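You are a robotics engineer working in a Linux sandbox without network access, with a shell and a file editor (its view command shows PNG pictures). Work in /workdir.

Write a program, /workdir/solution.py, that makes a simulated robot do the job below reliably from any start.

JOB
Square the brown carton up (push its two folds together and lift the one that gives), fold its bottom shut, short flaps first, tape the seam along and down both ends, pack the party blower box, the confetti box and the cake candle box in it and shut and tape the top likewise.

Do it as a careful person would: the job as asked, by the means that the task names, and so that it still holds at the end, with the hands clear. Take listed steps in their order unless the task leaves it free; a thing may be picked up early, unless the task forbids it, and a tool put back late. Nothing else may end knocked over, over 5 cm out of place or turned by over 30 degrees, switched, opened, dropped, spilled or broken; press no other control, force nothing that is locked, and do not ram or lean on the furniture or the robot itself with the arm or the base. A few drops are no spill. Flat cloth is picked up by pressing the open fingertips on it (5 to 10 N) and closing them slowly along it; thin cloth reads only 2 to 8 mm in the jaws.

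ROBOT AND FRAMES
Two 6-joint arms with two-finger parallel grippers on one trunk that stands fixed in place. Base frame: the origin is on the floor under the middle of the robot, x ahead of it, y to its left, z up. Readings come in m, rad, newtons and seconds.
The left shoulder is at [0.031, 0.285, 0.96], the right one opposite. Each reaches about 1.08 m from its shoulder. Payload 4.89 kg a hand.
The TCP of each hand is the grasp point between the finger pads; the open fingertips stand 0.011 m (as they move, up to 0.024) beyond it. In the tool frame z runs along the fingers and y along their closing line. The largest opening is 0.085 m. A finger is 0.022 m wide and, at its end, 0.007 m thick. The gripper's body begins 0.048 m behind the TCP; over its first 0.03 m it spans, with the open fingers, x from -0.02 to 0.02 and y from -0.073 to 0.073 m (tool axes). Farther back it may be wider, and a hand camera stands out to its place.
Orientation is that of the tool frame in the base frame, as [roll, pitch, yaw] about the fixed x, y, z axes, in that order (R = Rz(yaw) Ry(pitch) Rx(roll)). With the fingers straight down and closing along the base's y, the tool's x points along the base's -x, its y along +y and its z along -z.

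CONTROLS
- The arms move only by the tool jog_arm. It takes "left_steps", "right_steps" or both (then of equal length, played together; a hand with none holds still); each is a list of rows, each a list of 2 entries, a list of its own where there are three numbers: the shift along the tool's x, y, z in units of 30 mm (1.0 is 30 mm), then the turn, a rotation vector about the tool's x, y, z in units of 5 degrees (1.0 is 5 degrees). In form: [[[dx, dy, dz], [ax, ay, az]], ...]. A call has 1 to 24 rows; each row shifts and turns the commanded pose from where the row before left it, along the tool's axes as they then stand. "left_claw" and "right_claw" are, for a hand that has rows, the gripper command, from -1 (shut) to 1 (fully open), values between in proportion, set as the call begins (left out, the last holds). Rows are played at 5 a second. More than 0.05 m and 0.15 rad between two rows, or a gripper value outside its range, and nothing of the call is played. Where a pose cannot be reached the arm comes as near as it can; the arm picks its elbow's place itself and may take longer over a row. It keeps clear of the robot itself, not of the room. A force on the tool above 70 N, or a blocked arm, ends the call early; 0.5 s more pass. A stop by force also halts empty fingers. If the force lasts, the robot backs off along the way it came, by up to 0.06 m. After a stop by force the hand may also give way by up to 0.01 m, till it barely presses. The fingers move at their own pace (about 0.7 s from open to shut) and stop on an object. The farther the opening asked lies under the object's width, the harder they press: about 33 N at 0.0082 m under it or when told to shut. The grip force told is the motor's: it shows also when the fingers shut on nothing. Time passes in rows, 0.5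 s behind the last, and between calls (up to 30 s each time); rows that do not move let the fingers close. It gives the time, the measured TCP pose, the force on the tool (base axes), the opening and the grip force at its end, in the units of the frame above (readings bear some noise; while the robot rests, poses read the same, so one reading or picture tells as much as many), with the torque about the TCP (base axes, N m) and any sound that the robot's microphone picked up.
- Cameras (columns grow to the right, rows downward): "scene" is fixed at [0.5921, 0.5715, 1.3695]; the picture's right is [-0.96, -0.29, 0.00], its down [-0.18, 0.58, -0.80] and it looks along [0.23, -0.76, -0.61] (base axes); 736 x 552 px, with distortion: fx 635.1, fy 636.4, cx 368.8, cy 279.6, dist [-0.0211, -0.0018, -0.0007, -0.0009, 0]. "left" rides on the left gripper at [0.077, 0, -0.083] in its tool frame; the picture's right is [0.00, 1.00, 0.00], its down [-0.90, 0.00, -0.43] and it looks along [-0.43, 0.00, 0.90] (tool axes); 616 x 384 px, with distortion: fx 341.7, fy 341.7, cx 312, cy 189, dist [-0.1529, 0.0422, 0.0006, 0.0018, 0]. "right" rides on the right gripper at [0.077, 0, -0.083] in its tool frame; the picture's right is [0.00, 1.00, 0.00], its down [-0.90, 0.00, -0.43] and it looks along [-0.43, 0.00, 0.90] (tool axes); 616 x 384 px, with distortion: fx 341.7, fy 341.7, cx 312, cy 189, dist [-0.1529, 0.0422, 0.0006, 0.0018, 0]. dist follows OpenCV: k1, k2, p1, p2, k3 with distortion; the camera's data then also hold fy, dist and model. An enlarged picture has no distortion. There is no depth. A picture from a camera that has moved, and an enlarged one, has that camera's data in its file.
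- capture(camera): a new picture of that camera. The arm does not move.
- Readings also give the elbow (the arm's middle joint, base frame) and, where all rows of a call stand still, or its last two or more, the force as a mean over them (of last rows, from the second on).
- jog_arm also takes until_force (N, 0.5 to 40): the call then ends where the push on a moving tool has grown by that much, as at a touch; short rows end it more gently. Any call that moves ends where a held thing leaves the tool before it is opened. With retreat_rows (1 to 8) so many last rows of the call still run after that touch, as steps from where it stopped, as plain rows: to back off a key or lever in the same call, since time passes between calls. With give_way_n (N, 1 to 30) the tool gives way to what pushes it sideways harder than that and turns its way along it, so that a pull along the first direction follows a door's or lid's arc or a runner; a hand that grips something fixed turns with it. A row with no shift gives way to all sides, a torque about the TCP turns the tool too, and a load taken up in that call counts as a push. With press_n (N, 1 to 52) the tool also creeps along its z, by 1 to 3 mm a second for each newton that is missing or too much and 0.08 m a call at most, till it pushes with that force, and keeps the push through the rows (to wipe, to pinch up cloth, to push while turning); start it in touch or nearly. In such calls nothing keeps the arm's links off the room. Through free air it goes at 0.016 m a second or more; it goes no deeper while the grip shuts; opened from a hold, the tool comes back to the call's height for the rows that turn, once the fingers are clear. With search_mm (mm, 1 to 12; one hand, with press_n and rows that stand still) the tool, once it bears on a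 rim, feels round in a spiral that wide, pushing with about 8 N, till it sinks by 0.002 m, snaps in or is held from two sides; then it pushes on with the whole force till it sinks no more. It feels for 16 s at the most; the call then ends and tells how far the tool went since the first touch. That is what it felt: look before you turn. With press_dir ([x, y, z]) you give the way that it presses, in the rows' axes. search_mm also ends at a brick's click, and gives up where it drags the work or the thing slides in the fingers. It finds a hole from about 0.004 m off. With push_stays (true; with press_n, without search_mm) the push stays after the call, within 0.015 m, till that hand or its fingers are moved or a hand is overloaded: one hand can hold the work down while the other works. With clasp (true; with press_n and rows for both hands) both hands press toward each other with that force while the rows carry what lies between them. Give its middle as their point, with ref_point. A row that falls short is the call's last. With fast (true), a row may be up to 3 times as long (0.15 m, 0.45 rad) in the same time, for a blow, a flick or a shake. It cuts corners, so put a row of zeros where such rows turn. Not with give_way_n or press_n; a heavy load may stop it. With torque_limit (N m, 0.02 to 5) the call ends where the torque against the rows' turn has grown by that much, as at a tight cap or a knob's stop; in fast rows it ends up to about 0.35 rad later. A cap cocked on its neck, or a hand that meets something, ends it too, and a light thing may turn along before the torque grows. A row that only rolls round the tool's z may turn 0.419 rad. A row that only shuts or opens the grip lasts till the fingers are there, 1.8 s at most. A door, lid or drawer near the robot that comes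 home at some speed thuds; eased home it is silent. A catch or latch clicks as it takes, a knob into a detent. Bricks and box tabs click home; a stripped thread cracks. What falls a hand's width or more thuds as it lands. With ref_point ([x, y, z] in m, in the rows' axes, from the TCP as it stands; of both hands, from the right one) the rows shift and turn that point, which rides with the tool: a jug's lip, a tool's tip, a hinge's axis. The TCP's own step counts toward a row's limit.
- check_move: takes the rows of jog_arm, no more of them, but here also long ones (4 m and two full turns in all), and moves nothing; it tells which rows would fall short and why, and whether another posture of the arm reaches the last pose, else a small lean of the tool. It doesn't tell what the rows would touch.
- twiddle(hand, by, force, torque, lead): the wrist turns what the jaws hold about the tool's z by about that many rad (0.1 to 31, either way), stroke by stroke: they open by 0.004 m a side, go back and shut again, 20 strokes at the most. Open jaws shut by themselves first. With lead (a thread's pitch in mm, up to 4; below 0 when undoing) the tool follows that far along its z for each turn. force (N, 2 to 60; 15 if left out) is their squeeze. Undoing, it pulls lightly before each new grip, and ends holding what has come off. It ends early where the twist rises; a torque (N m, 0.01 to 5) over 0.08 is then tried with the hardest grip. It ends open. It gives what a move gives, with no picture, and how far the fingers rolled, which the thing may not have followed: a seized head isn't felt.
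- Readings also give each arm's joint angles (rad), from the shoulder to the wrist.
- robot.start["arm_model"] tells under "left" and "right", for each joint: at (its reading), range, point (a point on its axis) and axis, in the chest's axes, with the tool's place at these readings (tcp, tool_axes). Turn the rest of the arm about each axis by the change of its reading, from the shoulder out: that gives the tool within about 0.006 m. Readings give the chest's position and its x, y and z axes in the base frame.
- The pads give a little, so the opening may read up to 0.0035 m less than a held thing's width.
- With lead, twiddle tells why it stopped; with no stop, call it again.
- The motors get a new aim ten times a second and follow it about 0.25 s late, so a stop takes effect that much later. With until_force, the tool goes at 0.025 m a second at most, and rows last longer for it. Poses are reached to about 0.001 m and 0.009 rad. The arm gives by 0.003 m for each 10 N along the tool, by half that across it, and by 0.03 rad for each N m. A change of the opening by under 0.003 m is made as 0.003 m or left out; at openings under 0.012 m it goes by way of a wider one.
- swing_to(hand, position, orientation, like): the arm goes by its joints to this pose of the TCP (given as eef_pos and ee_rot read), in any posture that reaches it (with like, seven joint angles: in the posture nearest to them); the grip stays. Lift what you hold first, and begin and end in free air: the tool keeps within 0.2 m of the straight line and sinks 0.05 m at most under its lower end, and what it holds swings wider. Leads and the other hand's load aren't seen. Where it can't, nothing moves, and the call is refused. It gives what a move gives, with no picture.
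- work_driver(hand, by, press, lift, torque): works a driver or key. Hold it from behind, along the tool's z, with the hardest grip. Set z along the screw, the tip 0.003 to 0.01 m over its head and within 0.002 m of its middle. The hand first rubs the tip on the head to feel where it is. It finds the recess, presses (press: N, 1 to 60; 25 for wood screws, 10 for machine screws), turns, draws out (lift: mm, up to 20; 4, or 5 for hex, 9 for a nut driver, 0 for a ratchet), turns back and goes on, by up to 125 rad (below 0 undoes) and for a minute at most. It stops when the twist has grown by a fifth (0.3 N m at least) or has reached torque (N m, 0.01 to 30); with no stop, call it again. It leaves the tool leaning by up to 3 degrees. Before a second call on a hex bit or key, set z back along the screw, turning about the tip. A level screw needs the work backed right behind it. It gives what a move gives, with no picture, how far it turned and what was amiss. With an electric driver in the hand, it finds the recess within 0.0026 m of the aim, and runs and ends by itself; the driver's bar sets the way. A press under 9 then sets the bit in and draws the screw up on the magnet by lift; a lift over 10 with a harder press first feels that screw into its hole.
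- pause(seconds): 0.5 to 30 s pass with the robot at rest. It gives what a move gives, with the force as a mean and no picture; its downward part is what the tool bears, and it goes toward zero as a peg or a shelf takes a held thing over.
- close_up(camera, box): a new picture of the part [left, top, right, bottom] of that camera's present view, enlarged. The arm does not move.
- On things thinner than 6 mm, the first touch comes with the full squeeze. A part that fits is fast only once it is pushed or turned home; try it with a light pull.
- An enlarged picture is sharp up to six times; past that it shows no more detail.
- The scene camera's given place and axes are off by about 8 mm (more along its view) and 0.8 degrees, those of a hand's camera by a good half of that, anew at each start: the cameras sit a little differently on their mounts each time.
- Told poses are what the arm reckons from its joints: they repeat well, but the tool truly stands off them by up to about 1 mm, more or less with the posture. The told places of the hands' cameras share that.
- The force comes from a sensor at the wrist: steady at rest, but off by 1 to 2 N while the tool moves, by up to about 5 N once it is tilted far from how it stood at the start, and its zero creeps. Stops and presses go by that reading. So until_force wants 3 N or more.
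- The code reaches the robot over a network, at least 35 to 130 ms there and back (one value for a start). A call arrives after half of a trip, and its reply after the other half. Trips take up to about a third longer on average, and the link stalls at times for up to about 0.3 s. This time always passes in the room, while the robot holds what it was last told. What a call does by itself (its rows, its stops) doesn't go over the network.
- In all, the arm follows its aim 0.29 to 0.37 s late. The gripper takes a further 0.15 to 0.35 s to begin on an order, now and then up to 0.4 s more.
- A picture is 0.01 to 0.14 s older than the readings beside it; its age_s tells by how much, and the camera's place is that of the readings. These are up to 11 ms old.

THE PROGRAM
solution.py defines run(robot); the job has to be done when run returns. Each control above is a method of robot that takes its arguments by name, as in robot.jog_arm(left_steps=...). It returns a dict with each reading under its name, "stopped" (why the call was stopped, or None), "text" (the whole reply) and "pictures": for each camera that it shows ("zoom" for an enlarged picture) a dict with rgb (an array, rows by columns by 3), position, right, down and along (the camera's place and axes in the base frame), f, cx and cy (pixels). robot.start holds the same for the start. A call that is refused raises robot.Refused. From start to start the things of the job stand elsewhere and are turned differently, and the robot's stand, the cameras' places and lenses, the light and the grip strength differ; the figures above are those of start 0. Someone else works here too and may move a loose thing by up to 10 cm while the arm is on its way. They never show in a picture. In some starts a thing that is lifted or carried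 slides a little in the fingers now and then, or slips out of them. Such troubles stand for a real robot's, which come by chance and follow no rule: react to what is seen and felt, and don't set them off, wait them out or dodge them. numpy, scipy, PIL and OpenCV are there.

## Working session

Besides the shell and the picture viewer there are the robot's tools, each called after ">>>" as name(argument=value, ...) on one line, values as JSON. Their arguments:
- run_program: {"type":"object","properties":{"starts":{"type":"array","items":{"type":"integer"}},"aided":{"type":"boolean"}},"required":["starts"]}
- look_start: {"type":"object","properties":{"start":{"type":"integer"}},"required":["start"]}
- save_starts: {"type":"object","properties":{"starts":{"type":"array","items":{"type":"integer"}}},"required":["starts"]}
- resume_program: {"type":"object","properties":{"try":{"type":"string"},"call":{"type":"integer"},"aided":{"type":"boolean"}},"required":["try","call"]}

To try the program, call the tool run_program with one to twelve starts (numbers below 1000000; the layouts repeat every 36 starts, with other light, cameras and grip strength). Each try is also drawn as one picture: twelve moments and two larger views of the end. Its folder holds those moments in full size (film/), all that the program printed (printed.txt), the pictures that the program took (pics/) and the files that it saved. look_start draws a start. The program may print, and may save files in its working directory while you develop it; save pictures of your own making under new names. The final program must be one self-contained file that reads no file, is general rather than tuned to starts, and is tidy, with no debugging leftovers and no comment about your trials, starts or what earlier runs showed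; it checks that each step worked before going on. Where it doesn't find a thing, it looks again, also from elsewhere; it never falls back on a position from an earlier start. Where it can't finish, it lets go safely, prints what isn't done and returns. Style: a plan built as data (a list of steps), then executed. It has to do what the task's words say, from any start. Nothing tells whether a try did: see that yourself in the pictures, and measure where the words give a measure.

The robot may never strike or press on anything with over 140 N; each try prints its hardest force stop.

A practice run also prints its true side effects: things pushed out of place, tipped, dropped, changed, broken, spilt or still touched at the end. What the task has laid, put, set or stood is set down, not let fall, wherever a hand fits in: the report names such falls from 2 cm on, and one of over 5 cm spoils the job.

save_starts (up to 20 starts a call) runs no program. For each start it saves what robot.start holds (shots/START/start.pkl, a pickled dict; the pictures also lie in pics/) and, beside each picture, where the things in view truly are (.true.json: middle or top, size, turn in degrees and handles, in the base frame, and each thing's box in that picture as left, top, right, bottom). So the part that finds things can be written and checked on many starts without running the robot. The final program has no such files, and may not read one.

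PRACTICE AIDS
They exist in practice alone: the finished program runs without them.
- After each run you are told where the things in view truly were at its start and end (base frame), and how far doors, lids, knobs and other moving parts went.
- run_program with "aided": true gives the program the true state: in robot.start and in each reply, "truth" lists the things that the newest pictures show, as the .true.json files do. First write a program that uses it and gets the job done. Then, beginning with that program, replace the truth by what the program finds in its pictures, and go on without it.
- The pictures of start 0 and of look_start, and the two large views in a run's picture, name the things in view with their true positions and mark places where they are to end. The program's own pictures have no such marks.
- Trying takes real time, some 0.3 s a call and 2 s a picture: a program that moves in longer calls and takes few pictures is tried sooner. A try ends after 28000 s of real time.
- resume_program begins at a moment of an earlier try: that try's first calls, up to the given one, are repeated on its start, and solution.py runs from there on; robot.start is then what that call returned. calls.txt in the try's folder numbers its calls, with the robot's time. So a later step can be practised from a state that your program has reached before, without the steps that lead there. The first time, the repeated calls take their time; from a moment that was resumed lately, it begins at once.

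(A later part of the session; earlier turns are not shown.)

```bash
cd /workdir && cat src/e_job.py src/c_world.py
```

```text
# ---------------------------------------------------------------- looking

CAMERA = pose_of((0.077, 0, -0.083), np.column_stack([(0, 1, 0), unit((-0.903, 0, -0.43)), unit((-0.43, 0, 0.903))]))
# Two rounds of views over the table: hand, target, and azimuth and elevation of the camera from there.
SURVEYS = ([("left", (0.80, 0.17), 180, 72), ("left", (0.80, 0.05), 115, 58), ("left", (0.80, 0.10), -125, 62),
            ("right", (0.78, -0.48), 180, 72), ("right", (0.80, -0.10), -150, 66), ("right", (0.78, -0.28), -105, 56),
            ("right", (0.78, -0.33), 125, 62)],
           [("left", (0.70, 0.20), 140, 78), ("left", (0.74, -0.05), 75, 66), ("left", (0.72, -0.20), 150, 84),
            ("right", (0.72, -0.22), -130, 84), ("right", (0.72, -0.58), -140, 70), ("right", (0.86, -0.52), 150, 60)])
FLAT_CARTON = Carton(0.8, -0.2, 0.0)
LEAST_SHARE, LEAST_MATCH = 0.56, 0.2


def view_pose(target, azimuth, elevation, distance):
    """The tool pose whose camera sees the target from there, clear of the fingers."""
    out = np.array([cos(azimuth), sin(azimuth), 0])
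    along = -out * cos(elevation - 5) - UP * sin(elevation - 5)
    right = np.cross(out, UP)
    eye = np.asarray(target) + distance * (out * cos(elevation) + UP * sin(elevation))
    return pose_of(eye, np.column_stack([right, np.cross(along, right), along])) @ inverse(CAMERA)


class Job:
    """What the steps share: the arms, the cameras and what is known of the things."""

    def __init__(self, robot):
        self.robot, self.world = robot, World()
        self.arms = Arms(robot, self.world.obstacles)
        self.mounts = dict.fromkeys(HANDS, TOLD_MOUNT)
        self.swatches = {hand: [] for hand in HANDS}
        self.put_down = self.gauge = None
        self.survey_turn = 0

    def view(self, hand):
        picture = self.robot.capture(camera=hand)["pictures"][hand]
        return View(picture, self.swatches[hand]).remounted(self.mounts[hand].error)

    def look(self, hand, target, azimuth, elevation, distance):
        """A list with the view of the target from there, or from as near there as the arm gets; empty if it gets nowhere near."""
        offsets = sorted(product((0, 15, -15, 30, -30, 50, -50), (0, 10, -10, 20), (0, 0.06)), key=lambda o: abs(o[0]) + 1.5 * abs(o[1]) + 300 * o[2])
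        for round_, up, away in offsets:
            pose = view_pose(target, azimuth + round_, min(88, elevation + up), distance + away)
            if self.arms.fits(hand, pose, 0.03):
                self.arms.travel(hand, pose, grip=0.085)
                return [self.view(hand)]
        return []

    def survey(self):
        """Finds all the things of the job, from a second round of views if one is missing, and from other sides after a failure."""
        views = {hand: [] for hand in HANDS}
        for places in SURVEYS:
            for hand, (x, y), azimuth, elevation in places:
                self.arms.retire(other_than(hand))
                views[hand] += self.look(hand, (x, y, TABLE), azimuth + self.survey_turn, elevation, 0.48)
            missing = self.find_things(views["left"], views["right"])
            if missing is None:
                self.survey_turn = 0
                return
        self.survey_turn = wrap(self.survey_turn + 25, 90)
        raise Trouble(f"the {missing} is not to be seen")

    def find_things(self, left, right):
        """Notes where these views show the things. Returns the name of the first that they do not show."""
        world = self.world
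        states = [world.carton or FLAT_CARTON] + world.other_states
        starts = [(x, y, states[0].heading + turned) for x, y in blobs(right, "carton", TABLE + states[0].middle) for turned in (-30, 0, 30)]
        if not self.note_carton(right, states, starts):
            return "carton"
        right = [view.remounted(self.mounts["right"].error) for view in right]
        views = [view.screened(world.carton.plates()) for view in left + right]
        if world.edge is None:
            world.edge, world.left_end = find_table(views)
        gun = search(right, "gun", GUN_RESTS, 360)
        boxes = {name: search(views, name, box_rests(name, BOARD[2])[:1]) for name in BOXES if name not in world.packed}
        for name, fit in {"gun": gun, **boxes}.items():
            if fit.match < LEAST_MATCH:
                return name
        near = [fit.thing for fit in boxes.values()] + ([] if world.board is None else [world.board])
        board = find_resting(views, "board", [shift(z=BOARD[2] / 2)], all_ways(pose[:2, 3] for pose in near))
        if board.match < LEAST_MATCH:
            return "board"
        world.gun, world.board = gun.thing, board.thing
        for name, fit in boxes.items():
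            world.boxes[name] = find_resting(views, name, box_rests(name, world.floor_under(fit.thing))[:1], [place_of(fit.thing)]).thing
        return None

    def note_carton(self, views, states, starts=()):
        """Takes the carton to be in the state that these views of the right hand bear out best, if they bear out any."""
        carton, mount, share = max((find_carton(views, state, self.mounts["right"], starts) for state in states), key=lambda found: found[2])
        if share > LEAST_SHARE:
            self.world.carton, self.world.other_states, self.mounts["right"] = carton, [], mount
        return share > LEAST_SHARE

    def see_carton(self, guess, *other_states, keep_left=False):
        """Finds the carton, which should be as guessed but may be in one of the other states. Returns the views."""
        self.world.carton, self.world.other_states = guess, list(other_states)
        if not keep_left:
            self.arms.retire("left")
        sides = ((-175, 60), (-110, 55)) if guess.lying else ((guess.heading - 125, 52), (guess.heading + 170, 62))
        for round_, up, away in ((0, 0, 0), (-20, 8, 0.07)):
            views = [view for azimuth, elevation in sides
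                     for view in self.look("right", guess.block.pose[:3, 3], azimuth + round_, elevation + up, (0.48 if guess.lying else 0.44) + away)]
            if views and self.note_carton(views, [guess, *other_states]):
                return views
        raise Trouble("the carton is not as it should be")

    def see_gun(self):
        """Takes a closer look at the tape gun on the table."""
        last = self.world.gun @ shift(*GUN_MIDDLE)
        views = self.look("right", apply(self.world.gun, (-0.185, 0.04, 0)), 180, 76, 0.38)
        fit = find_resting(views, "gun", GUN_RESTS, [place_of(last)])
        if fit.match < LEAST_MATCH or apart(last, fit.thing @ shift(*GUN_MIDDLE))[0] > 0.04:
            raise Trouble("the tape gun is not where it should be")
        self.world.gun = fit.thing

    def see_box(self, hand, name):
        """Takes a closer look at a box from where the hand hovers over it."""
        last = self.world.boxes[name]
        fit = find_resting([self.view(hand)], name, box_rests(name, self.world.floor_under(last)), [place_of(last)])
        if fit.match < LEAST_MATCH or apart(last, fit.thing)[0] > 0.022:
            raise Trouble(f"the {name} is not where it should be")
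        self.world.boxes[name] = fit.thing

    def gauge_gun(self):
        """Notes how the gun that has just been gripped shows in the hand."""
        view, gun = self.view("right"), self.arms.pose("right") @ inverse(GUN_GRIP)
        self.gauge = gun_gauge(view, gun, gun_marks(view, gun))
        if abs(self.gauge[-1] - HANDLE_FRONT) > 0.009:
            raise Trouble("the tape gun's handle is not gripped at the right place")

    def grip_on_gun(self, most_swivel):
        """The hand's pose in the held gun's frame, with any slide since it was gripped."""
        gripped = inverse(GUN_GRIP)
        in_hand, miss = slid_gun(self.view("right"), self.arms.pose("right"), gripped, self.gauge)
        far, angle = apart(gripped, in_hand)
        if miss > 0.0015 or angle > most_swivel:
            raise Trouble("the tape gun has swivelled in the fingers")
        return inverse(in_hand) if far > 0.005 else GUN_GRIP


# ---------------------------------------------------------------- the things

LONG, SHORT, WALL, FLAP, CARD = 0.223, 0.153, 0.101, 0.076, 0.0035
FRONT, LEFT, BACK, RIGHT = range(4)
BOXES = {"party blower box": (0.12, 0.05, 0.035), "confetti box": (0.08, 0.052, 0.032),
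         "cake candle box": (0.09, 0.045, 0.024)}
BOARD = (0.17, 0.28, 0.011)
TABLE_CORNER = 0.07

# The tape gun's frame lies in its roller, with x from the handle to the roller and y toward the roll.
GUN_HEIGHT, ROLLER, ROLL = 0.029, 0.012, 0.0535
GUN_MIDDLE, GUN_HOLD = np.array([-0.13, 0.05, 0]), shift(-0.195, 0.033)
GUN_GRIP = GUN_HOLD @ turn(y=-45) @ turn(x=180)
GUN_BALLS = np.vstack([balls((-0.28, 0.033, 0), (-0.16, 0.033, 0), 0.018, 5), balls((-0.06, 0.02, 0), (-0.005, 0.005, 0), 0.03, 3),
                       [(-0.1035, 0.059, 0, 0.058)]])


@dataclass(frozen=True)
class Carton:
    """The carton as a tube of four walls, with the flaps of the end that is being worked on.

    Its frame lies on the table under its middle, with y along the long walls. Standing, the end that
    is worked on is on top; lying, it points along -x and the back wall is the roof.
    """
    x: float
    y: float
    heading: float
    corner: float = 2.0
    flaps: tuple = (0.0, 0.0, 0.0, 0.0)
    lying: bool = True
    sealed: bool = False

    @property
    def frame(self):
        return flat_pose(self.x, self.y, self.heading)

    @property
    def half_depth(self):
        return SHORT / 2 * sin(self.corner)

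    @property
    def skew(self):
        """How far the front wall's middle lies to the left of the carton's."""
        return SHORT / 2 * cos(self.corner)

    @property
    def middle(self):
        return self.half_depth + CARD / 2 if self.lying else WALL / 2 + (CARD if self.sealed else FLAP)

    @property
    def rim(self):
        return self.middle + WALL / 2

    @property
    def body(self):
        """The frame in the middle of the tube, with z out of the end that is worked on."""
        return self.frame @ shift(z=self.middle) @ turn(y=-90 * self.lying)

    @property
    def block(self):
        ahead = WALL / 2 + FLAP * max(0.0, cos(min(np.abs(self.flaps))))
        behind = WALL / 2 + (CARD if self.sealed else FLAP)
        flare = FLAP * max(0.0, sin(-min(self.flaps)))
        half = np.array([self.half_depth + CARD + flare, LONG / 2 + abs(self.skew), (ahead + behind) / 2])
        return Block(self.body @ shift(z=(ahead - behind) / 2), half)

    def plates(self):
        """The walls and the flaps as thin blocks: x along the rim, y out of the carton, z away from the hinge."""
        plates, depth, skew = [], self.half_depth, self.skew
        walls = (((-depth, skew), 90, LONG), ((0, LONG / 2), self.corner - 90, SHORT),
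                 ((depth, -skew), -90, LONG), ((0, -LONG / 2), self.corner + 90, SHORT))
        for ((x, y), heading, width), fold in zip(walls, self.flaps):
            wall, hinge = self.body @ shift(x, y) @ turn(z=heading), WALL / 2 - (CARD if width == SHORT else 0)
            plates.append(Block(wall, np.array([width / 2, CARD / 2, hinge])))
            flap = np.array([width / 2 - (0.004 if width == SHORT else 0.002), CARD / 2, FLAP / 2])
            plates.append(Block(wall @ shift(z=hinge) @ turn(x=fold) @ shift(z=FLAP / 2), flap))
            plates.append(Block(wall @ shift(z=-hinge) @ turn(x=180 - 90 * self.sealed) @ shift(z=FLAP / 2), flap))
        return plates

    def at(self, frame, **changes):
        return replace(self, x=frame[0, 3], y=frame[1, 3], heading=heading_of(frame), **changes)


def gun_blocks(gun):
    return [Block(gun @ shift(-0.075, 0.05), np.array([0.088, 0.0625, GUN_HEIGHT])),
            Block(gun @ shift(-0.225, 0.033), np.array([0.07, 0.014, 0.018]))]


def box_block(name, pose):
    return Block(pose, np.array(BOXES[name]) / 2)


def as_it_lies(name, pose):
    """The level frame of a box that lies flat or on its side, with its length, width and height in that frame."""
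    length, width, height = BOXES[name]
    return (pose, length, width, height) if pose[2, 2] > 0.7 else (pose @ turn(x=-90), length, height, width)


class World:
    """Where the things were last seen."""

    def __init__(self):
        self.edge = self.left_end = self.board = self.gun = self.gun_home = self.carton = None
        self.other_states = []
        self.boxes = {}
        self.packed = []
        self.held = set()

    @property
    def stack(self):
        """How high the packed boxes stand over the table."""
        return CARD + 0.001 + sum(BOXES[name][2] for name in self.packed)

    def in_carton(self, pose):
        return self.carton.sealed and bool(np.all(np.abs(apply(inverse(self.carton.frame), pose[:3, 3])[:2]) < (SHORT / 2, LONG / 2)))

    def inside_table(self, points):
        """How far these points keep from the table's near edge, its left end and the round corner between them."""
        beyond = np.maximum([self.edge + TABLE_CORNER - points[:, 0], points[:, 1] + TABLE_CORNER - self.left_end], 0)
        return TABLE_CORNER - np.hypot(*beyond).max()

    def floor_under(self, pose):
        """How high over the table a box rests at that place."""
        if self.in_carton(pose):
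            return self.stack if abs(apply(inverse(self.carton.frame), pose[:3, 3])[1]) < 0.035 else CARD
        return BOARD[2] * np.all(np.abs(apply(inverse(self.board), pose[:3, 3])[:2]) < np.array(BOARD[:2]) / 2)

    def boxes_besides(self, name):
        return [box_block(other, pose) for other, pose in self.boxes.items() if other != name]

    def left_things(self):
        blocks = [box_block(name, pose) for name, pose in self.boxes.items() if name not in self.held]
        return blocks + ([] if self.board is None else [Block(self.board, np.array(BOARD) / 2)])

    def right_things(self):
        return [] if self.gun is None or "gun" in self.held else gun_blocks(self.gun)

    def obstacles(self):
        """The table, the strip behind the work where other things stand, the robot's stand and the things of the job."""
        edge = self.edge or 0.5
        blocks = [Block(shift(edge + 0.4, 0, TABLE - 0.05), np.array([0.4, 1.0, 0.05])),
                  Block(shift(max(edge, 0.57) + 0.62, 0, TABLE + 0.1), np.array([0.2, 0.6, 0.1])),
                  Block(shift(0.02, 0, 0.4), np.array([0.19, 0.56, 0.41]))]
        if self.carton is not None and "carton" not in self.held:
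            blocks += [state.block for state in (self.carton, *self.other_states)]
        return blocks + self.left_things() + self.right_things()
```

```bash
cd /workdir && cat src/b_motion.py
```

```text
# ---------------------------------------------------------------- motion

REST = {"left": aim((0.48, 0.30, 1.12), -UP, (-1, 0, 0)), "right": aim((0.48, -0.50, 1.12), -UP, (-1, 0, 0))}


def rows_along(poses):
    return [[((inverse(a) @ b)[:3, 3] / 0.03).tolist(), (turn_between(a, b) / 5).tolist()] for a, b in zip(poses, poses[1:])]


class Arms:
    """Both arms: paths of poses, moves through free air, pushes and grips."""

    def __init__(self, robot, obstacles):
        self.robot, self.obstacles, self.reading = robot, obstacles, robot.start
        self.aimed = {hand: self.pose(hand) for hand in HANDS}
        self.holding = {}
        self.load = {hand: np.zeros((0, 4)) for hand in HANDS}

    def pose(self, hand):
        return pose_of(self.reading[hand + "_eef_pos"], Rotation.from_euler("xyz", self.reading[hand + "_ee_rot"]).as_matrix())

    def force(self, hand):
        return np.array(self.reading[hand + "_wrist_force"], float)

    def opening(self, hand):
        return self.reading[hand + "_grip_width"]

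    def joints(self, hand):
        return np.array(self.reading[hand + "_joint angles"], float)[[0, 1, 3, 4, 5, 6]]

    def carried(self, hand):
        return np.vstack([gripper_balls(self.opening(hand)), self.load[hand]])

    def forget_aims(self):
        self.aimed = {hand: self.pose(hand) for hand in HANDS}

    def follow(self, step=0.03, swing=7.0, rest=0, grips=None, until=None, **paths):
        """Takes the hands through their poses, side by side. Returns whether a touch ended it."""
        paths = {hand: path if isinstance(path, list) else [path] for hand, path in paths.items()}
        dense = {hand: [self.aimed[hand]] for hand in paths}
        for goals in zip(*paths.values()):
            spans = np.array([apart(dense[hand][-1], goal) for hand, goal in zip(paths, goals)]) / (step, swing)
            count = max(1, int(np.ceil(spans.max() - 1e-6)))
            for hand, goal in zip(paths, goals):
                start = dense[hand][-1]
                dense[hand] += [blend(start, goal, (k + 1) / count) for k in range(count)]
        ahead = {hand: poses[1:] + [poses[-1]] * rest for hand, poses in dense.items()}
        options = {hand + "_claw": float(np.clip(width / 0.0425 - 1, -1, 1)) for hand, width in (grips or {}).items()}
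        if until:
            options["until_force"] = until
        while any(ahead.values()):
            played = self.play({hand: poses[:24] for hand, poses in ahead.items()}, options)
            if played is None:
                return True
            ahead = {hand: poses[played:] for hand, poses in ahead.items()}
        return False

    def play(self, paths, options):
        """One call of the robot. Returns how many rows are done with, or None after a touch."""
        rows = {hand + "_steps": rows_along([self.aimed[hand]] + poses) for hand, poses in paths.items()}
        try:
            self.reading = self.robot.jog_arm(**rows, **options)
        except self.robot.Refused as refusal:
            raise Trouble(f"a move was refused: {refusal}") from refusal
        stop = self.reading["stopped"]
        left = re.search(r"row (\d+) \((\w+) hand\): the held thing left", stop or "")
        for hand, (what, least) in list(self.holding.items()):
            if self.opening(hand) < least or (left and left[2] == hand):
                self.note_empty(hand)
                raise Trouble(f"{what} has slipped out of the fingers")
        if not stop and "short" not in self.reading["text"]:
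            self.aimed.update({hand: poses[-1] for hand, poses in paths.items()})
            return len(next(iter(paths.values())))
        self.forget_aims()
        if stop and "as much as was asked" in stop:
            return None
        if left:
            return max(1, int(left[1]) - 2)
        raise Trouble(f"a move ended early: {stop or 'out of reach'}")

    def approach(self, newtons=12, **paths):
        """Goes the last stretch toward a thing, ready to stop."""
        if self.follow(step=0.02, until=newtons, **paths):
            raise Trouble("a hand has met something on its way in")

    def nudge(self, step=0.03, **shifts):
        self.follow(step=step, **{hand: shift(*way) @ self.aimed[hand] for hand, way in shifts.items()})

    def grip(self, **widths):
        self.follow(rest=4, grips=widths, **{hand: self.aimed[hand] for hand in widths})

    def take(self, hand, width, least, most, what):
        """Closes the fingers to that width and checks that the thing is between them."""
        self.grip(**{hand: width})
        found = self.opening(hand)
        if not least < found < most:
            self.grip(**{hand: found + 0.025})
            raise Trouble(f"{what} was not between the fingers, which read {found:.3f} m")
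        self.holding[hand] = (what, least)

    def note_empty(self, hand):
        self.holding.pop(hand, None)
        self.load[hand] = np.zeros((0, 4))

    def release(self, hand, width):
        self.note_empty(hand)
        self.grip(**{hand: width})

    def push(self, newtons, within, give=0.0004, zero=None, **ways):
        """Advances hands along their ways till each bears with that force; give is in m per newton."""
        zero = zero or {hand: self.force(hand) for hand in ways}
        gone = dict.fromkeys(ways, 0.0)
        while max(gone.values()) < within:
            lack = {hand: newtons + (self.force(hand) - zero[hand]) @ way for hand, way in ways.items()}
            if max(lack.values()) < 0.15 * newtons:
                return
            strides = {hand: float(np.clip(lack[hand] * give, 0, 0.007)) for hand in ways}
            self.follow(step=0.004, rest=1, **{hand: shift(*way * strides[hand]) @ self.aimed[hand] for hand, way in ways.items()})
            gone = {hand: gone[hand] + strides[hand] for hand in ways}
        raise Trouble("a push met nothing")

    def gaps(self, hand, postures):
        """The least gaps between the arm in these postures and the room, and between it and the other arm."""
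        other = other_than(hand)
        beside, carried = arm_balls(other, self.joints(other), self.carried(other)), self.carried(hand)
        own = np.vstack([arm_balls(hand, angles, carried) for angles in postures])
        room = min((distance_to(block, own[:, :3]) - own[:, 3]).min() for block in self.obstacles())
        return room, gap_of_balls(own, beside) - 0.01

    def fits(self, hand, pose, gap=0.02):
        angles = joints_for(hand, pose)
        return angles is not None and min(self.gaps(hand, [angles])) > gap

    def allowed(self, hand, postures):
        """Whether the robot itself finds the arm clear of the other one along this way."""
        picks = np.unique(np.linspace(0, len(postures) - 1, 24).round().astype(int))
        rows = rows_along([self.aimed[hand]] + [arm_at(hand, postures[pick])[0] for pick in picks])
        try:
            return "short" not in self.robot.check_move(**{hand + "_steps": rows})["text"]
        except self.robot.Refused:
            return False

    def way_to(self, hand, goal):
        """Joint angles along a clear way: the straight one, or else a higher one or one by the arm's own side."""
        start, end = self.joints(hand), joints_for(hand, goal)
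        if end is None:
            raise Trouble(f"the {hand} hand cannot reach where it has to go")
        wanted = min(0.035, min(self.gaps(hand, [start, end])) - 0.004)
        middle = REST[hand][:3, 3] + (0.05, 0, 0.1)

        def raised(pose, lift, share):
            return joints_for(hand, shift(*lift * UP + share * (middle - pose[:3, 3])) @ pose)

        tight, detours = [], ((0, 0), (0.06, 0), (0.12, 0.15), (0.15, 0.4), (0, 0.4), (0.1, 0.8))
        for a, b in sorted(product(range(len(detours)), repeat=2), key=sum):
            stops = [start, raised(self.pose(hand), *detours[a]) if a else start, raised(goal, *detours[b]), end]
            if any(stop is None for stop in stops):
                continue
            way = np.vstack([np.linspace(p, q, 2 + int(np.abs(q - p).max() / 0.1))[1:] for p, q in zip(stops, stops[1:])])
            room, between = self.gaps(hand, way)
            if min(room, between) < wanted:
                tight.append((min(room, between), between, way))
            elif between > 0.1 or self.allowed(hand, way):
                return way
        for gap, between, way in sorted(tight, key=lambda found: -found[0])[:6]:
            if gap > min(wanted, 0.0) and (between > 0.1 or self.allowed(hand, way)):
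                return way
        raise Trouble(f"the {hand} hand has no clear way")

    def travel(self, hand, goal, grip=None):
        """Goes through free air by the joints."""
        poses, kept = [arm_at(hand, angles)[0] for angles in self.way_to(hand, goal)], [self.aimed[hand]]
        for pose, after in zip(poses, poses[1:]):
            far, angle = apart(kept[-1], after)
            if far > 0.04 or angle > 8:
                kept.append(pose)
        self.follow(step=0.045, swing=8.3, grips=None if grip is None else {hand: grip}, **{hand: kept[1:] + [goal]})

    def back_off(self, hand):
        """Draws the hand back along its fingers and then up, till it is clear of the things."""
        way = [self.pose(hand)]
        for stride in [-0.02 * way[0][:3, 2]] * 2 + [0.03 * UP] * 8:
            here, further = joints_for(hand, way[-1]), shift(*stride) @ way[-1]
            if here is None or self.gaps(hand, [here])[0] > 0.02 or joints_for(hand, further) is None:
                break
            way.append(further)
        self.follow(step=0.02, **{hand: way})

    def retire(self, *hands):
        for hand in hands:
            if apart(self.aimed[hand], REST[hand])[0] > 0.01:
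                self.travel(hand, REST[hand])
```

```bash
cd /workdir && for s in 1044 1049 1055; do echo == $s; awk '/spread the long flaps/{p=1} /pack the party/{if(p){exit}} p' runs/060_start$s/log.txt | cut -c1-220 | head -60; done
```

```text
== 1044
# spread the long flaps t=874 call 373
    ~ 374 travel:383 l [-0.  -0.4  0.2] [ 0. -0. -0.] 0.0000  
    ~ 375 travel:383 r [0.8 1.2 0.4] [ 1.  2. -0.] 0.0000  
    ~ 376 approach:289 l [-0.2 -0.1  0.6] [ 0.  0. -0.] 0.0000 r [0.4 1.4 0.7] [ 2.  1. -0.] 0.0000  
    ~ 377 sweep_flaps:1275 l [-2.2 -1.2  7.3] [-0.  0.  0.] 0.0000 r [1.4 1.6 5.2] [ 1.  1. -0.] 0.0000  
    ~ 378 sweep_flaps:1275 l [ 0.  -0.6  0.4] [ 1. -0.  0.] 0.0000 r [-2.5  0.8  5.4] [1. 1. 0.] 0.0000  
    ~ 379 sweep_flaps:1276 l [-0.3 -0.5  0.3] [0. 0. 0.] 0.0000 r [0.3 0.9 0.3] [ 1.  1. -0.] 0.0000  
    ~ 380 travel:383 l [ 0.2 -0.1 -0.1] [0. 0. 0.] 0.0000  
    ~ 381 travel:383 r [0.7 2.3 1.4] [1. 3. 0.] 0.0853  
    ~ 383 travel:383 r [-0.   0.5  0.4] [ 0. -0. -0.] 0.0853  
  carton (0.7584 -0.1747) h47.8 c87 f-29 0 -21 2  shares 0.83 moved [40. -3.] err [-3. -3. -0. -0.  0. -0.  2.  2.]
    ~ 385 travel:383 l [-0.1 -0.6 -0.1] [ 0. -0. -0.] 0.0000  
    ~ 386 travel:383 r [0.3 0.9 0.6] [1. 1. 0.] 0.0000  
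    ~ 387 approach:289 l [ 0.1 -0.2  0.5] [ 0. -0. -0.] 0.0000 r [0.3 1.  1.1] [ 1.  1. -0.] 0.0000  
    ~ 388 sweep_flaps:1275 l [-3.6 -1.   4. ] [-0. -1.  0.] 0.0000 r [3.3 1.3 4.1] [0. 1. 0.] 0.0000  
    ~ 389 sweep_flaps:1275 l [-0.  -0.1  0.5] [ 0.  0. -0.] 0.0000 r [0.1 0.9 0.6] [1. 1. 0.] 0.0000  
    ~ 390 sweep_flaps:1276 l [-0.6 -0.8  0. ] [1. 0. 0.] 0.0000 r [0.7 0.9 0.4] [1. 1. 0.] 0.0000  
    ~ 391 travel:383 l [ 0.6 -0.1  0. ] [0. 1. 0.] 0.0000  
    ~ 392 travel:383 r [0.4 1.7 1.3] [1. 3. 0.] 0.0853  
    ~ 394 travel:383 r [-0.3  0.3  0.6] [-0. -0.  0.] 0.0853  
  carton (0.7589 -0.1748) h48.2 c88 f-38 -0 -51 3  shares 0.81 moved [ 0. -0.] err [ -3.  -3.   0.  -0.   1.  -0. -13.   2.]
== 1049
# spread the long flaps t=663 call 271
    ~ 272 travel:383 l [-0.6 -0.5  0.7] [1. 1. 0.] 0.0000  
    ~ 273 travel:383 r [-1.8 -0.8 -0.1] [-1. -2. -0.] 0.0000  
    ~ 274 approach:289 l [-0.9 -0.9  0.2] [2. 1. 0.] 0.0000 r [-1.2 -0.6 -0.2] [-0. -2. -0.] 0.0000  
    ~ 275 sweep_flaps:1275 l [ 0.9 -4.6 20.3] [7. 3. 2.] 0.0000 r [-1.1 -0.7 -0.3] [-1. -1. -0.] 0.0000  
    ~ 276 sweep_flaps:1275 l [-1.3 -1.5 -0.4] [2. 1. 0.] 0.0000 r [-2.2 -1.  -0.9] [-1. -3. -0.] 0.0000  
    ~ 277 sweep_flaps:1276 l [-1.  -0.4  0.9] [2. 2. 0.] 0.0000 r [-1.4 -0.4 -1. ] [-0. -2. -0.] 0.0000  
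    ~ 278 travel:383 l [ 0.6 -1.   0.3] [-0.  2.  0.] 0.0000  
    ~ 279 travel:383 r [-1.5 -0.7 -0.4] [ 1. -2. -0.] 0.0853  
    ~ 281 travel:383 r [-0.8 -1.4 -1.2] [-2. -1. -0.] 0.0853  
  carton (0.8086 -0.1640) h49.5 c93 f-19 -1 -6 5  shares 0.78 moved [46.  0.] err [ 0.  1. -0.  0. -1. -0.  2.  1.]
    ~ 283 travel:383 l [-1.3 -0.2  0.7] [1. 2. 0.] 0.0000  
    ~ 284 travel:383 r [-1.7 -0.5 -0.4] [-0. -3. -0.] 0.0000  
    ~ 285 approach:289 l [-0.7 -1.   0.7] [2. 1. 0.] 0.0000 r [-1.1 -1.  -0.6] [-1. -2. -0.] 0.0000  
    ~ 286 sweep_flaps:1275 l [-1.2  0.9  6.1] [0. 2. 0.] 0.0000 r [-0.7 -0.9  3.6] [-1. -2. -1.] 0.0000  
    ~ 287 sweep_flaps:1275 l [-1.   0.2 -0.2] [0. 1. 0.] 0.0000 r [-2.8 -0.4 -0.2] [-0. -3. -0.] 0.0000  
    ~ 288 sweep_flaps:1276 l [-1.6 -0.1  0.2] [0. 2. 0.] 0.0000 r [-1.2 -0.2 -0.9] [ 0. -2. -0.] 0.0000  
    ~ 289 travel:383 l [ 0.8 -0.6  0.6] [0. 2. 0.] 0.0000  
    ~ 290 travel:383 r [-1.8 -0.9 -1. ] [ 1. -3. -0.] 0.0853  
    ~ 292 travel:383 r [-0.1 -1.4 -1. ] [-2. -0. -0.] 0.0853  
  carton (0.8349 -0.1295) h48.9 c93 f-35 -1 -51 4  shares 0.82 moved [43.  2.] err [ -0.   1.   0.   0.   0.  -0. -17.   1.]
== 1055
# spread the long flaps t=507 call 215
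    ~ 216 travel:383 l [-0.5 -0.2  1. ] [1. 1. 0.] 0.0000  
    ~ 218 travel:383 r [ 1.2 -0.4 -1.9] [-1.  1.  0.] 0.0000  
    ~ 219 approach:289 l [-1.   0.1  2.3] [2. 2. 0.] 0.0000 r [ 1.1 -0.8 -1.2] [-1.  1. -0.] 0.0000  
    ~ 220 sweep_flaps:1275 l [ 0.7 -1.3 17.5] [6. 3. 1.] 0.0000 r [ 1.4 -0.6 -0.9] [-1.  1. -0.] 0.0000  
    ~ 221 sweep_flaps:1275 l [ 0.1 -0.4  1.4] [2. 1. 0.] 0.0000 r [ 1.  -1.4 -1.6] [-2.  1. -0.] 0.0000  
    ~ 222 sweep_flaps:1276 l [-0.8 -0.5  1.3] [1. 2. 0.] 0.0000 r [ 1.2 -0.5 -1.8] [-1.  1.  0.] 0.0000  
    ~ 223 travel:383 l [-0.4 -1.2  0.5] [-2.  1.  0.] 0.0000  
    ~ 224 travel:383 r [ 2.1 -0.  -1.9] [-3.  1.  0.] 0.0853  
    ~ 226 travel:383 r [ 0.8 -0.4 -0.6] [-0.  1. -0.] 0.0853  
  carton (0.7261 -0.1723) h48.8 c93 f-21 -1 -9 2  shares 0.80 moved [41.  1.] err [-3. -1. -0.  0.  0. -0.  2.  1.]
    ~ 228 travel:383 l [-0.5 -0.3  0.9] [1. 1. 0.] 0.0000  
    ~ 229 travel:383 r [ 0.8 -0.8 -1. ] [-1.  1.  0.] 0.0000  
    ~ 230 approach:289 l [-0.6 -0.9  1.2] [2. 1. 0.] 0.0000 r [ 1.2 -1.4 -1. ] [-2.  1. -0.] 0.0000  
    ~ 231 sweep_flaps:1275 l [-0.8  0.2  7.5] [2. 2. 0.] 0.0000 r [1.4 0.4 2.9] [-2.  1. -0.] 0.0000  
    ~ 232 sweep_flaps:1275 l [-0.  -0.7  1.7] [2. 1. 0.] 0.0000 r [-3.8 -1.   6.2] [-1.  1. -0.] 0.0000  
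    ~ 233 sweep_flaps:1276 l [-0.7 -0.3  0.8] [1. 1. 0.] 0.0000 r [ 1.3 -0.7 -1.6] [-1.  1.  0.] 0.0000  
    ~ 234 travel:383 l [ 0.5 -0.7  0.9] [-0.  1. -0.] 0.0000  
    ~ 235 travel:383 r [ 1.8 -0.4 -1.8] [-2.  0.  0.] 0.0853  
    ~ 237 travel:383 r [ 1.2 -0.6 -1. ] [-1.  1. -0.] 0.0853  
  carton (0.7478 -0.1454) h48.1 c93 f-30 -2 -56 2  shares 0.69 moved [35.  1.] err [ -2.  -1.  -0.   0.  -0.  -1. -21.   1.]
```

```bash
cd /workdir && cat dev/aid.py dev/x_verbose.py dev/x_drop.py dev/brief.sh; ls runs | tail -40
```

```text
# ================================================================ dev only: logging against the truth
import builtins, pickle, time, sys, traceback
np.set_printoptions(precision=1, suppress=True, linewidth=200)
_log = open('log.txt', 'w')
def print(*a):
    _log.write(' '.join(str(x) for x in a) + '\n'); _log.flush()
    if sys.exc_info()[0] not in (None, Trouble): _log.write('!! BUG ' + traceback.format_exc()[-700:]); builtins.print('!! BUG')
    if str(a[0]).startswith(('Setb', 'Not', 'While', 'The')): builtins.print(*a)

def true_carton(T, guess):
    """Carton state from the truth's walls and hinges."""
    end = 'top' if guess.sealed else 'bottom'
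    names = ('back', 'left', 'front', 'right') if guess.sealed else ('front', 'left', 'back', 'right')
    corner = guess.corner
    for w in ('left', 'right', 'back'):
        t = T.get('brown carton %s wall' % w)
        if t:
            corner = 180 - t['now'] if (w == 'back') != guess.sealed else t['now']; break
    flaps = tuple(T.get('brown carton %s %s flap' % (n, end), {}).get('now', g) for n, g in zip(names, guess.flaps))
    c = replace(guess, corner=corner, flaps=flaps)
    mids = [(-c.half_depth, c.skew), (0, LONG / 2), (c.half_depth, -c.skew), (0, -LONG / 2)]
    A, B = [], []
    for k, n in enumerate(names):
        t = T.get('brown carton' if n == 'front' else 'brown carton %s wall' % n)
        if t: A.append((*mids[k], 0)); B.append(t['centre'])
        for e in ('top', 'bottom'):
            t = T.get('brown carton %s %s flap' % (n, e))
            if t: A.append((*mids[k], (0.051 - 0.004 * (k % 2)) * (1 if e == end else -1))); B.append(t['pivot'])
    if len(A) < 3: return None
    r = least_squares(lambda p: (apply(replace(c, x=p[0], y=p[1], heading=p[2]).body, A) - B).ravel(), [c.x, c.y, c.heading])
    e = r.fun.reshape(-1, 3)
    if np.abs(e).max() > 0.005: print('  !! truth residual max', np.abs(e).max(0), 'mean', e.mean(0), 'tilt', T.get('brown carton', {}).get('tilt'))
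    return replace(c, x=r.x[0], y=r.x[1], heading=r.x[2])

def show(c): return '(%.4f %.4f) h%.1f c%.0f f%s' % (c.x, c.y, c.heading, c.corner, ' '.join('%.0f' % f for f in c.flaps))
def true_gun(t): return flat_pose(*t['centre'][:2], t['yaw'], TABLE + GUN_HEIGHT) @ shift(0.1415, -0.05)
def true_pose(t): return flat_pose(*t['centre'][:2], t['yaw'], t['centre'][2])

RESUME = None
class Counted:
    def __init__(s, robot):
        s.robot = robot; s.Refused = robot.Refused; s.start = robot.start; s.calls = 0; s.pics = []; s.T = {}
        if RESUME: s.calls = RESUME['calls']; s.start = dict(s.pause(seconds=0.5), pictures={})
    def __getattr__(s, name):
        def call(**k):
            s.calls += 1
            r = getattr(s.robot, name)(**k)
            if name == 'jog_arm' and (r['stopped'] and 'as much as' not in r['stopped'] and '(left hand): the held' not in r['stopped'] or 'short' in r['text']): print('   !! call', s.calls, r['stopped'], '|', *[l for l in r['text'].split('\n') if 'short' in l][:1])
            if name == 'check_move' and 'short' in r['text']: print('   check', s.calls, r['text'][:100])
            if name == 'capture':
                s.T.update({t['name']: t for t in r.get('truth', [])}); p = r['pictures'][k['camera']]
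                s.pics.append(dict(p, camera=k['camera'], rgb=cv2.imencode('.png', p['rgb'])[1]))
            return r
        return call
def perr(a, t, per=180):
    if t is None: return 'no truth'
    d = inverse(true_gun(t) if 'gun' in t['name'] else true_pose(t)) @ a
    return np.r_[1000 * d[:3, 3], wrap(heading_of(d), per)], 'tilt %s up %.1f' % (t['tilt'], a[2, 2]) if t['tilt'] or a[2, 2] < 0.9 else ''
def plain(v): return vars(v) if isinstance(v, Carton) else [plain(x) for x in v] if isinstance(v, list) else v
def logged(kind):
    def deco(f):
        def g(s, *a, **k):
            R = s.robot; R.pics = []; R.T = {}; before = {n: plain(copy(v)) for n, v in vars(s.world).items()}; mounts = {h: tuple(m) for h, m in s.mounts.items()}
            try: return f(s, *a, **k)
            finally:
                s.n += 1
                pickle.dump(dict(kind=kind, step=s.step, args=[plain(x) for x in a], pics=R.pics, truth=dict(R.T), before=before, mounts=mounts, gauge=s.gauge, after={n: plain(v) for n, v in vars(s.world).items()}, arms={k: v for k, v in s.arms.reading.items() if k.startswith(HANDS)}), open('look%02d.pkl' % s.n, 'wb'))
        return g
    return deco
class Job(Job):
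    def __init__(s, robot):
        super().__init__(Counted(robot)); s.n = 0; s.step = ''
        if RESUME:
            import base64
            d = pickle.loads(base64.b64decode(RESUME['state'])); w = d['world']; w['carton'] = Carton(**w['carton']); w['other_states'] = [Carton(**c) for c in w.get('other_states', [])]
            vars(s.world).update(w); s.n = d['job']['n']; s.mounts = {h: Mount(*m) for h, m in d['job'].get('mounts', s.mounts).items()}
            s.world.packed = d['job'].get('packed', s.world.packed); del PLAN[:[p.name for p in PLAN].index(RESUME['step'])]; s.skip = RESUME.get('skip', True)
    def note(s, text):
        s.step = text
        pickle.dump(dict(calls=s.robot.calls, step=text, world={n: plain(v) for n, v in vars(s.world).items()}, job=dict(n=s.n, mounts={h: tuple(m) for h, m in s.mounts.items()})), open('state%03d.pkl' % s.robot.calls, 'wb'))
        print('#', text, 't=%.0f call %d' % (s.arms.reading['time'], s.robot.calls))
    def note_carton(s, views, states, starts=()):
        global _shares; _shares = []
        ok = super().note_carton(views, states, starts); c = s.world.carton; t = c and true_carton(s.robot.T, c)
        print('  carton', c and show(c), 'L' * bool(c and c.lying), 'shares', ' '.join('%.2f' % x for x in _shares), 'moved', c and np.round(1000 * apply(inverse(states[0].frame), c.frame[:3, 3])[:2]), *(['err', np.r_[1000 * apply(inverse(t.frame), c.frame[:3, 3])[:2], c.heading - t.heading, c.corner - t.corner, np.subtract(c.flaps, t.flaps)].round()] if t else []))
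        return ok
    @logged('survey')
    def survey(s):
        if getattr(s, 'skip', False): s.skip = False; return
        super().survey(); w = s.world; T = s.robot.T
        print('  survey edge %.3f' % w.edge, 'gun', *perr(w.gun, T.get('red tape gun'), 360), *[x for n, b in w.boxes.items() for x in (n[:5], *perr(b, T.get(n)))])
    @logged('carton')
    def see_carton(s, *a, **k): return super().see_carton(*a, **k)
    @logged('gun')
    def see_gun(s): super().see_gun(); print('  gun', *perr(s.world.gun, s.robot.T.get('red tape gun'), 360), 'match %.2f' % _fit.match)
    @logged('box')
    def see_box(s, hand, name):
        super().see_box(hand, name); b = inverse(s.world.carton.frame) @ s.world.boxes[name]
        print('  box', hand, name, *perr(s.world.boxes[name], s.robot.T.get(name)), 'match %.2f' % _fit.match, *(['in carton', np.r_[1000 * b[:2, 3], wrap(heading_of(b), 180)]] if s.world.in_carton(s.world.boxes[name]) else []))
    @logged('gauge')
    def gauge_gun(s): super().gauge_gun(); print('  gauge front %.1f' % (1000 * (s.gauge[-1] - HANDLE_FRONT)))
    @logged('held')
    def grip_on_gun(s, m): return super().grip_on_gun(m)
def spy(name, after):
    f = globals()[name]
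    def g(*a, **k): r = f(*a, **k); after(r, *a); return r
    globals()[name] = g
_shares = []
spy('find_carton', lambda r, *a: _shares.append(r[2]))
spy('find_resting', lambda r, v, name, *a: (globals().update(_fit=r), r.match < 0.3 and print('   low match', name, '%.2f' % r.match)))
spy('box_slide', lambda r, *a: print('   slide %.1f' % (1000 * r)))
spy('tape_gaps', lambda r, *a: r and print('   gaps', r))
spy('slid_gun', lambda r, *a: print('   gun slid', 1000 * (GUN_GRIP @ r[0])[:3, 3], '%.1f deg miss %.2f' % (turn_between(np.eye(4), GUN_GRIP @ r[0])[1], 1000 * r[1])))
_take = Arms.take
def _t(s, hand, *a):
    _take(s, hand, *a); print('   take', a[-1], s.opening(hand), s.reading[hand + '_gripper_force'], s.force(hand))
Arms.take = _t

_play = Arms.play
WATCH = False
def _p(s, paths, options):
    try: return _play(s, paths, options)
    finally:
        r = s.reading; who = [f.name + ':%d' % f.lineno for f in traceback.extract_stack() if f.name not in ('_p', 'follow', 'g')][-2:]
        extra = ''
        if WATCH and 'right' in s.holding and 'gun' in s.holding['right'][0] and JOB[0].gauge is not None and 'right' in paths:
            v = JOB[0].view('right'); ih, miss = _slid(v, s.pose('right'), inverse(GUN_GRIP), JOB[0].gauge); d = inverse(GUN_HOLD) @ GUN_GRIP @ ih @ GUN_HOLD
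            extra = 'gun %s %.1f m%.1f' % (1000 * d[[0, 2], 3], turn_between(np.eye(4), d)[1], 1000 * miss)
        F = JOB[0].world.carton.frame[:3, :3] if JOB[0].world.carton else np.eye(3)
        print('    ~', s.robot.calls, who[-1], *[x for h in paths for x in (h[0], s.force(h) @ F, np.round(np.array(r[h + '_torque']) @ s.pose(h)[:3, :3] * 10, 0), '%.4f' % s.opening(h))], (r['stopped'] or '')[:36], extra)
Arms.play = _p
_slid = slid_gun.__closure__[1].cell_contents if callable(slid_gun.__closure__[1].cell_contents) and slid_gun.__closure__[1].cell_contents.__name__ == 'slid_gun' else slid_gun.__closure__[0].cell_contents
JOB = []
_init = Job.__init__
def _i(s, robot): _init(s, robot); JOB.append(s)
Job.__init__ = _i
def only(n):
    """stop after n steps of the plan from the resumed one"""
    k = [p.name for p in PLAN].index(RESUME_STEP); del PLAN[k + n:]

# dev only: lets things go in mid-carry, to practise the recoveries
import random
_travel, _done, _rng = Arms.travel, set(), []
DROP_STEPS = None
def _tr(s, hand, goal, grip=None):
    what, step = s.holding.get(hand, ('',))[0], JOB[0].step
    if not _rng:
        _rng.append(random.Random(int(1e6 * abs(s.robot.start['left_eef_pos'][0] + s.robot.start['right_eef_pos'][1])) + SEED)); r = _rng[0]
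        _rng.append(DROP_STEPS or ['pack the ' + n for n in r.sample(list(BOXES), 2)] + [r.choice(['tape the top', 'put the tape gun back after the top'])])
    r, steps = _rng
    if what and 'flap' not in what and step in steps and step not in _done and hand == 'right':
        _done.add(step); poses = [arm_at(hand, a)[0] for a in s.way_to(hand, goal)]
        share = r.uniform(0.1, 0.9) if 'gun' in what else min(1.0, r.uniform(0.2, 1.3))
        s.follow(step=0.045, swing=8.3, **{hand: poses[:1 + int(share * (len(poses) - 1))]}); w = s.opening(hand)
        for to in (w + 0.012, w - 0.005):
            s.reading = s.robot.jog_arm(**{hand + '_steps': [[[0, 0, 0], [0, 0, 0]]] * 4, hand + '_claw': to / 0.0425 - 1})
        s.forget_aims(); s.note_empty(hand)
        raise Trouble('INJECTED drop of %s at %.2f, %s' % (what, share, np.round(1000 * s.pose(hand)[:3, 3])))
    return _travel(s, hand, goal, grip)
Arms.travel = _tr
SEED = 0
# brief.sh RUN: setbacks and oddities of each try of a run
for d in /workdir/runs/$1_*; do echo "== ${d##*/} $(tail -1 $d/log.txt | cut -c1-60) $(grep '^#' $d/log.txt | tail -1 | grep -o 't=.*')"; grep -E "^(Setb|While|!! BUG|   gaps|   !! call|  !! truth)" $d/log.txt | cut -c1-170; done
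057_start1029
057_start1030
057_start1033
057_start1034
057_start1035
057_start1036
058_start1012
058_start1015
058_start1017
058_start1021
058_start1032
058_start1037
058_start1038
058_start1039
058_start1040
058_start1041
058_start1042
058_start1061
059_start1012
059_start1015
059_start1017
059_start1021
059_start1032
059_start1037
059_start1038
059_start1039
059_start1040
059_start1041
059_start1042
059_start1061
060_start1043
060_start1044
060_start1046
060_start1049
060_start1052
060_start1055
060_start1058
060_start1063
060_start1068
060_start1071
```

```bash
cd /workdir && for d in runs/05[3-9]_* runs/060_*; do [ -f $d/log.txt ] || continue; echo -n "${d##*/}: "; awk '/^# spread the long flaps/{p=1; printf "[%s] ", last} /^# pack the party/{if(p){exit}} /^  carton/{last=$2" "$3" "$4" "$5; if(p){ match($0,/f-?[0-9]+ -?[0-9]+ -?[0-9]+ -?[0-9]+/); a=substr($0,RSTART,RLENGTH); match($0,/moved \[[^]]*\]/); printf "%s %s | ", a, substr($0,RSTART,RLENGTH)}} p&&/sweep_flaps/&&!n{n=1; match($0,/l \[[^]]*\]/); printf "F%s ", substr($0,RSTART,RLENGTH)}' $d/log.txt; echo; done | cut -c1-200
```

```text
053_start1013: [] 
054_start1031: 
055_start1020: 
056_start1020: 
057_start1022: [(0.7014 -0.2019) h49.9 c92] f-22 -1 -14 2 moved [43. 12.] | f-39 -2 -53 2 moved [ 4. -3.] | 
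057_start1024: [(0.7005 -0.2012) h50.1 c92] f-30 -1 -23 2 moved [40.  0.] | 
057_start1025: [(0.6991 -0.2028) h50.1 c92] f-31 -2 -25 2 moved [-1.  1.] | 
057_start1026: [(0.7288 -0.2033) h49.9 c91] f-28 -2 -20 3 moved [42.  1.] | f-34 -2 -54 3 moved [31.  1.] | 
057_start1027: [(0.6998 -0.2015) h50.0 c91] f-28 -2 -26 2 moved [-38.   0.] | 
057_start1028: [(0.7008 -0.2013) h49.9 c90] f-30 -1 -22 2 moved [36. -1.] | f-37 -2 -51 3 moved [ 2. -1.] | 
057_start1029: [(0.6983 -0.2009) h50.1 c92] f-31 -1 -24 2 moved [-2.  1.] | 
057_start1030: [(0.7274 -0.2019) h49.7 c91] f-31 -3 -26 3 moved [ 0. -0.] | 
057_start1033: [(0.7008 -0.2209) h50.0 c91] f-30 -2 -23 2 moved [37. -1.] | 
057_start1034: [(0.6980 -0.2021) h50.0 c91] f-30 -2 -22 3 moved [41.  1.] | f-37 -2 -48 3 moved [ 3. -0.] | 
057_start1035: [(0.6974 -0.2019) h50.3 c91] f-29 -1 -22 2 moved [41.  0.] | f-37 -2 -44 3 moved [2. 0.] | 
057_start1036: [(0.6992 -0.2024) h50.0 c92] f-30 -2 -26 3 moved [-3. -0.] | 
058_start1012: 
058_start1015: 
058_start1017: 
058_start1021: 
058_start1032: 
058_start1037: 
058_start1038: 
058_start1039: 
058_start1040: 
058_start1041: 
058_start1042: 
058_start1061: 
059_start1012: [(0.7001 -0.2015) h50.3 c92] Fl [-2.2  0.6  7.6] f-28 -1 -21 2 moved [41.  0.] | f-38 -2 -54 3 moved [ 3. -0.] | 
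059_start1015: [(0.7002 -0.2510) h49.6 c92] Fl [-1.4 -0.2  0.2] f-28 -2 -26 2 moved [-37.   1.] | 
059_start1017: [(0.6995 -0.2527) h50.0 c92] Fl [-3.3 -2.   5.4] f-29 -1 -22 2 moved [40.  0.] | 
059_start1021: [(0.7004 -0.2019) h49.7 c92] Fl [-4.8 -1.3  1.1] f-31 -2 -23 3 moved [5. 0.] | 
059_start1032: [(0.7019 -0.2020) h49.6 c91] Fl [-3.3 -0.9  1. ] f-31 -2 -27 2 moved [ 0. -0.] | 
059_start1037: [(0.7748 -0.2015) h50.0 c91] Fl [-6.4 -0.3  2.3] f-32 -2 -25 3 moved [7. 0.] | 
059_start1038: [(0.7315 -0.2025) h50.1 c91] Fl [-1.9 -0.3  6.9] f-29 -1 -20 2 moved [42.  1.] | f-37 -2 -48 3 moved [ 3. -0.] | 
059_start1039: [(0.7000 -0.2318) h49.8 c92] Fl [-5.7 -0.2  2.3] f-31 -2 -24 3 moved [4. 0.] | 
059_start1040: [(0.7016 -0.2322) h49.6 c91] Fl [-2.6  0.4  5. ] f-29 -2 -21 2 moved [39.  1.] | f-38 -3 -48 3 moved [ 1. -0.] | 
059_start1041: [(0.7278 -0.2023) h49.7 c92] Fl [-2.2 -1.7  7.2] f-28 -1 -22 2 moved [39. -1.] | 
059_start1042: [(0.7287 -0.2026) h50.1 c92] Fl [-2.8 -1.2  2.9] f-30 -1 -25 2 moved [-2.  1.] | 
059_start1061: [(0.7005 -0.2036) h49.6 c90] Fl [-4.6 -1.5  2.8] f-31 -2 -24 2 moved [4. 1.] | 
060_start1043: [(0.7014 -0.2414) h49.9 c91] Fl [-5.4  0.   3.9] f-33 -2 -23 2 moved [7. 1.] | 
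060_start1044: [(0.7303 -0.2037) h49.7 c87] Fl [-2.2 -1.2  7.3] f-29 0 -21 2 moved [40. -3.] | f-38 -0 -51 3 moved [ 0. -0.] | 
060_start1046: [(0.7289 -0.2020) h50.0 c92] Fl [-2.6  0.4  2.4] f-30 -2 -28 2 moved [-7.  0.] | 
060_start1049: [(0.7795 -0.1992) h50.1 c93] Fl [ 0.9 -4.6 20.3] f-19 -1 -6 5 moved [46.  0.] | f-35 -1 -51 4 moved [43.  2.] | 
060_start1052: [(0.7771 -0.2309) h50.5 c92] Fl [-4.5 -1.8  2.7] f-30 -2 -27 2 moved [-1.  0.] | 
060_start1055: [(0.6999 -0.2041) h49.7 c92] Fl [ 0.7 -1.3 17.5] f-21 -1 -9 2 moved [41.  1.] | f-30 -2 -56 2 moved [35.  1.] | 
060_start1058: [(0.7003 -0.2021) h49.8 c91] Fl [-4.2 -1.6  1.5] f-31 -2 -26 2 moved [-3. -0.] | 
060_start1063: [(0.6986 -0.2026) h49.7 c91] Fl [-3.2 -0.2  3.8] f-31 -1 -23 2 moved [36.  1.] | 
060_start1068: [(0.6991 -0.2019) h49.9 c92] Fl [-7.8 -0.7  4.5] f-31 -2 -25 2 moved [7. 1.] | 
060_start1071: [(0.6987 -0.2012) h49.9 c91] Fl [-6.3 -1.   3.9] f-31 -2 -27 2 moved [5. 0.] | 
```

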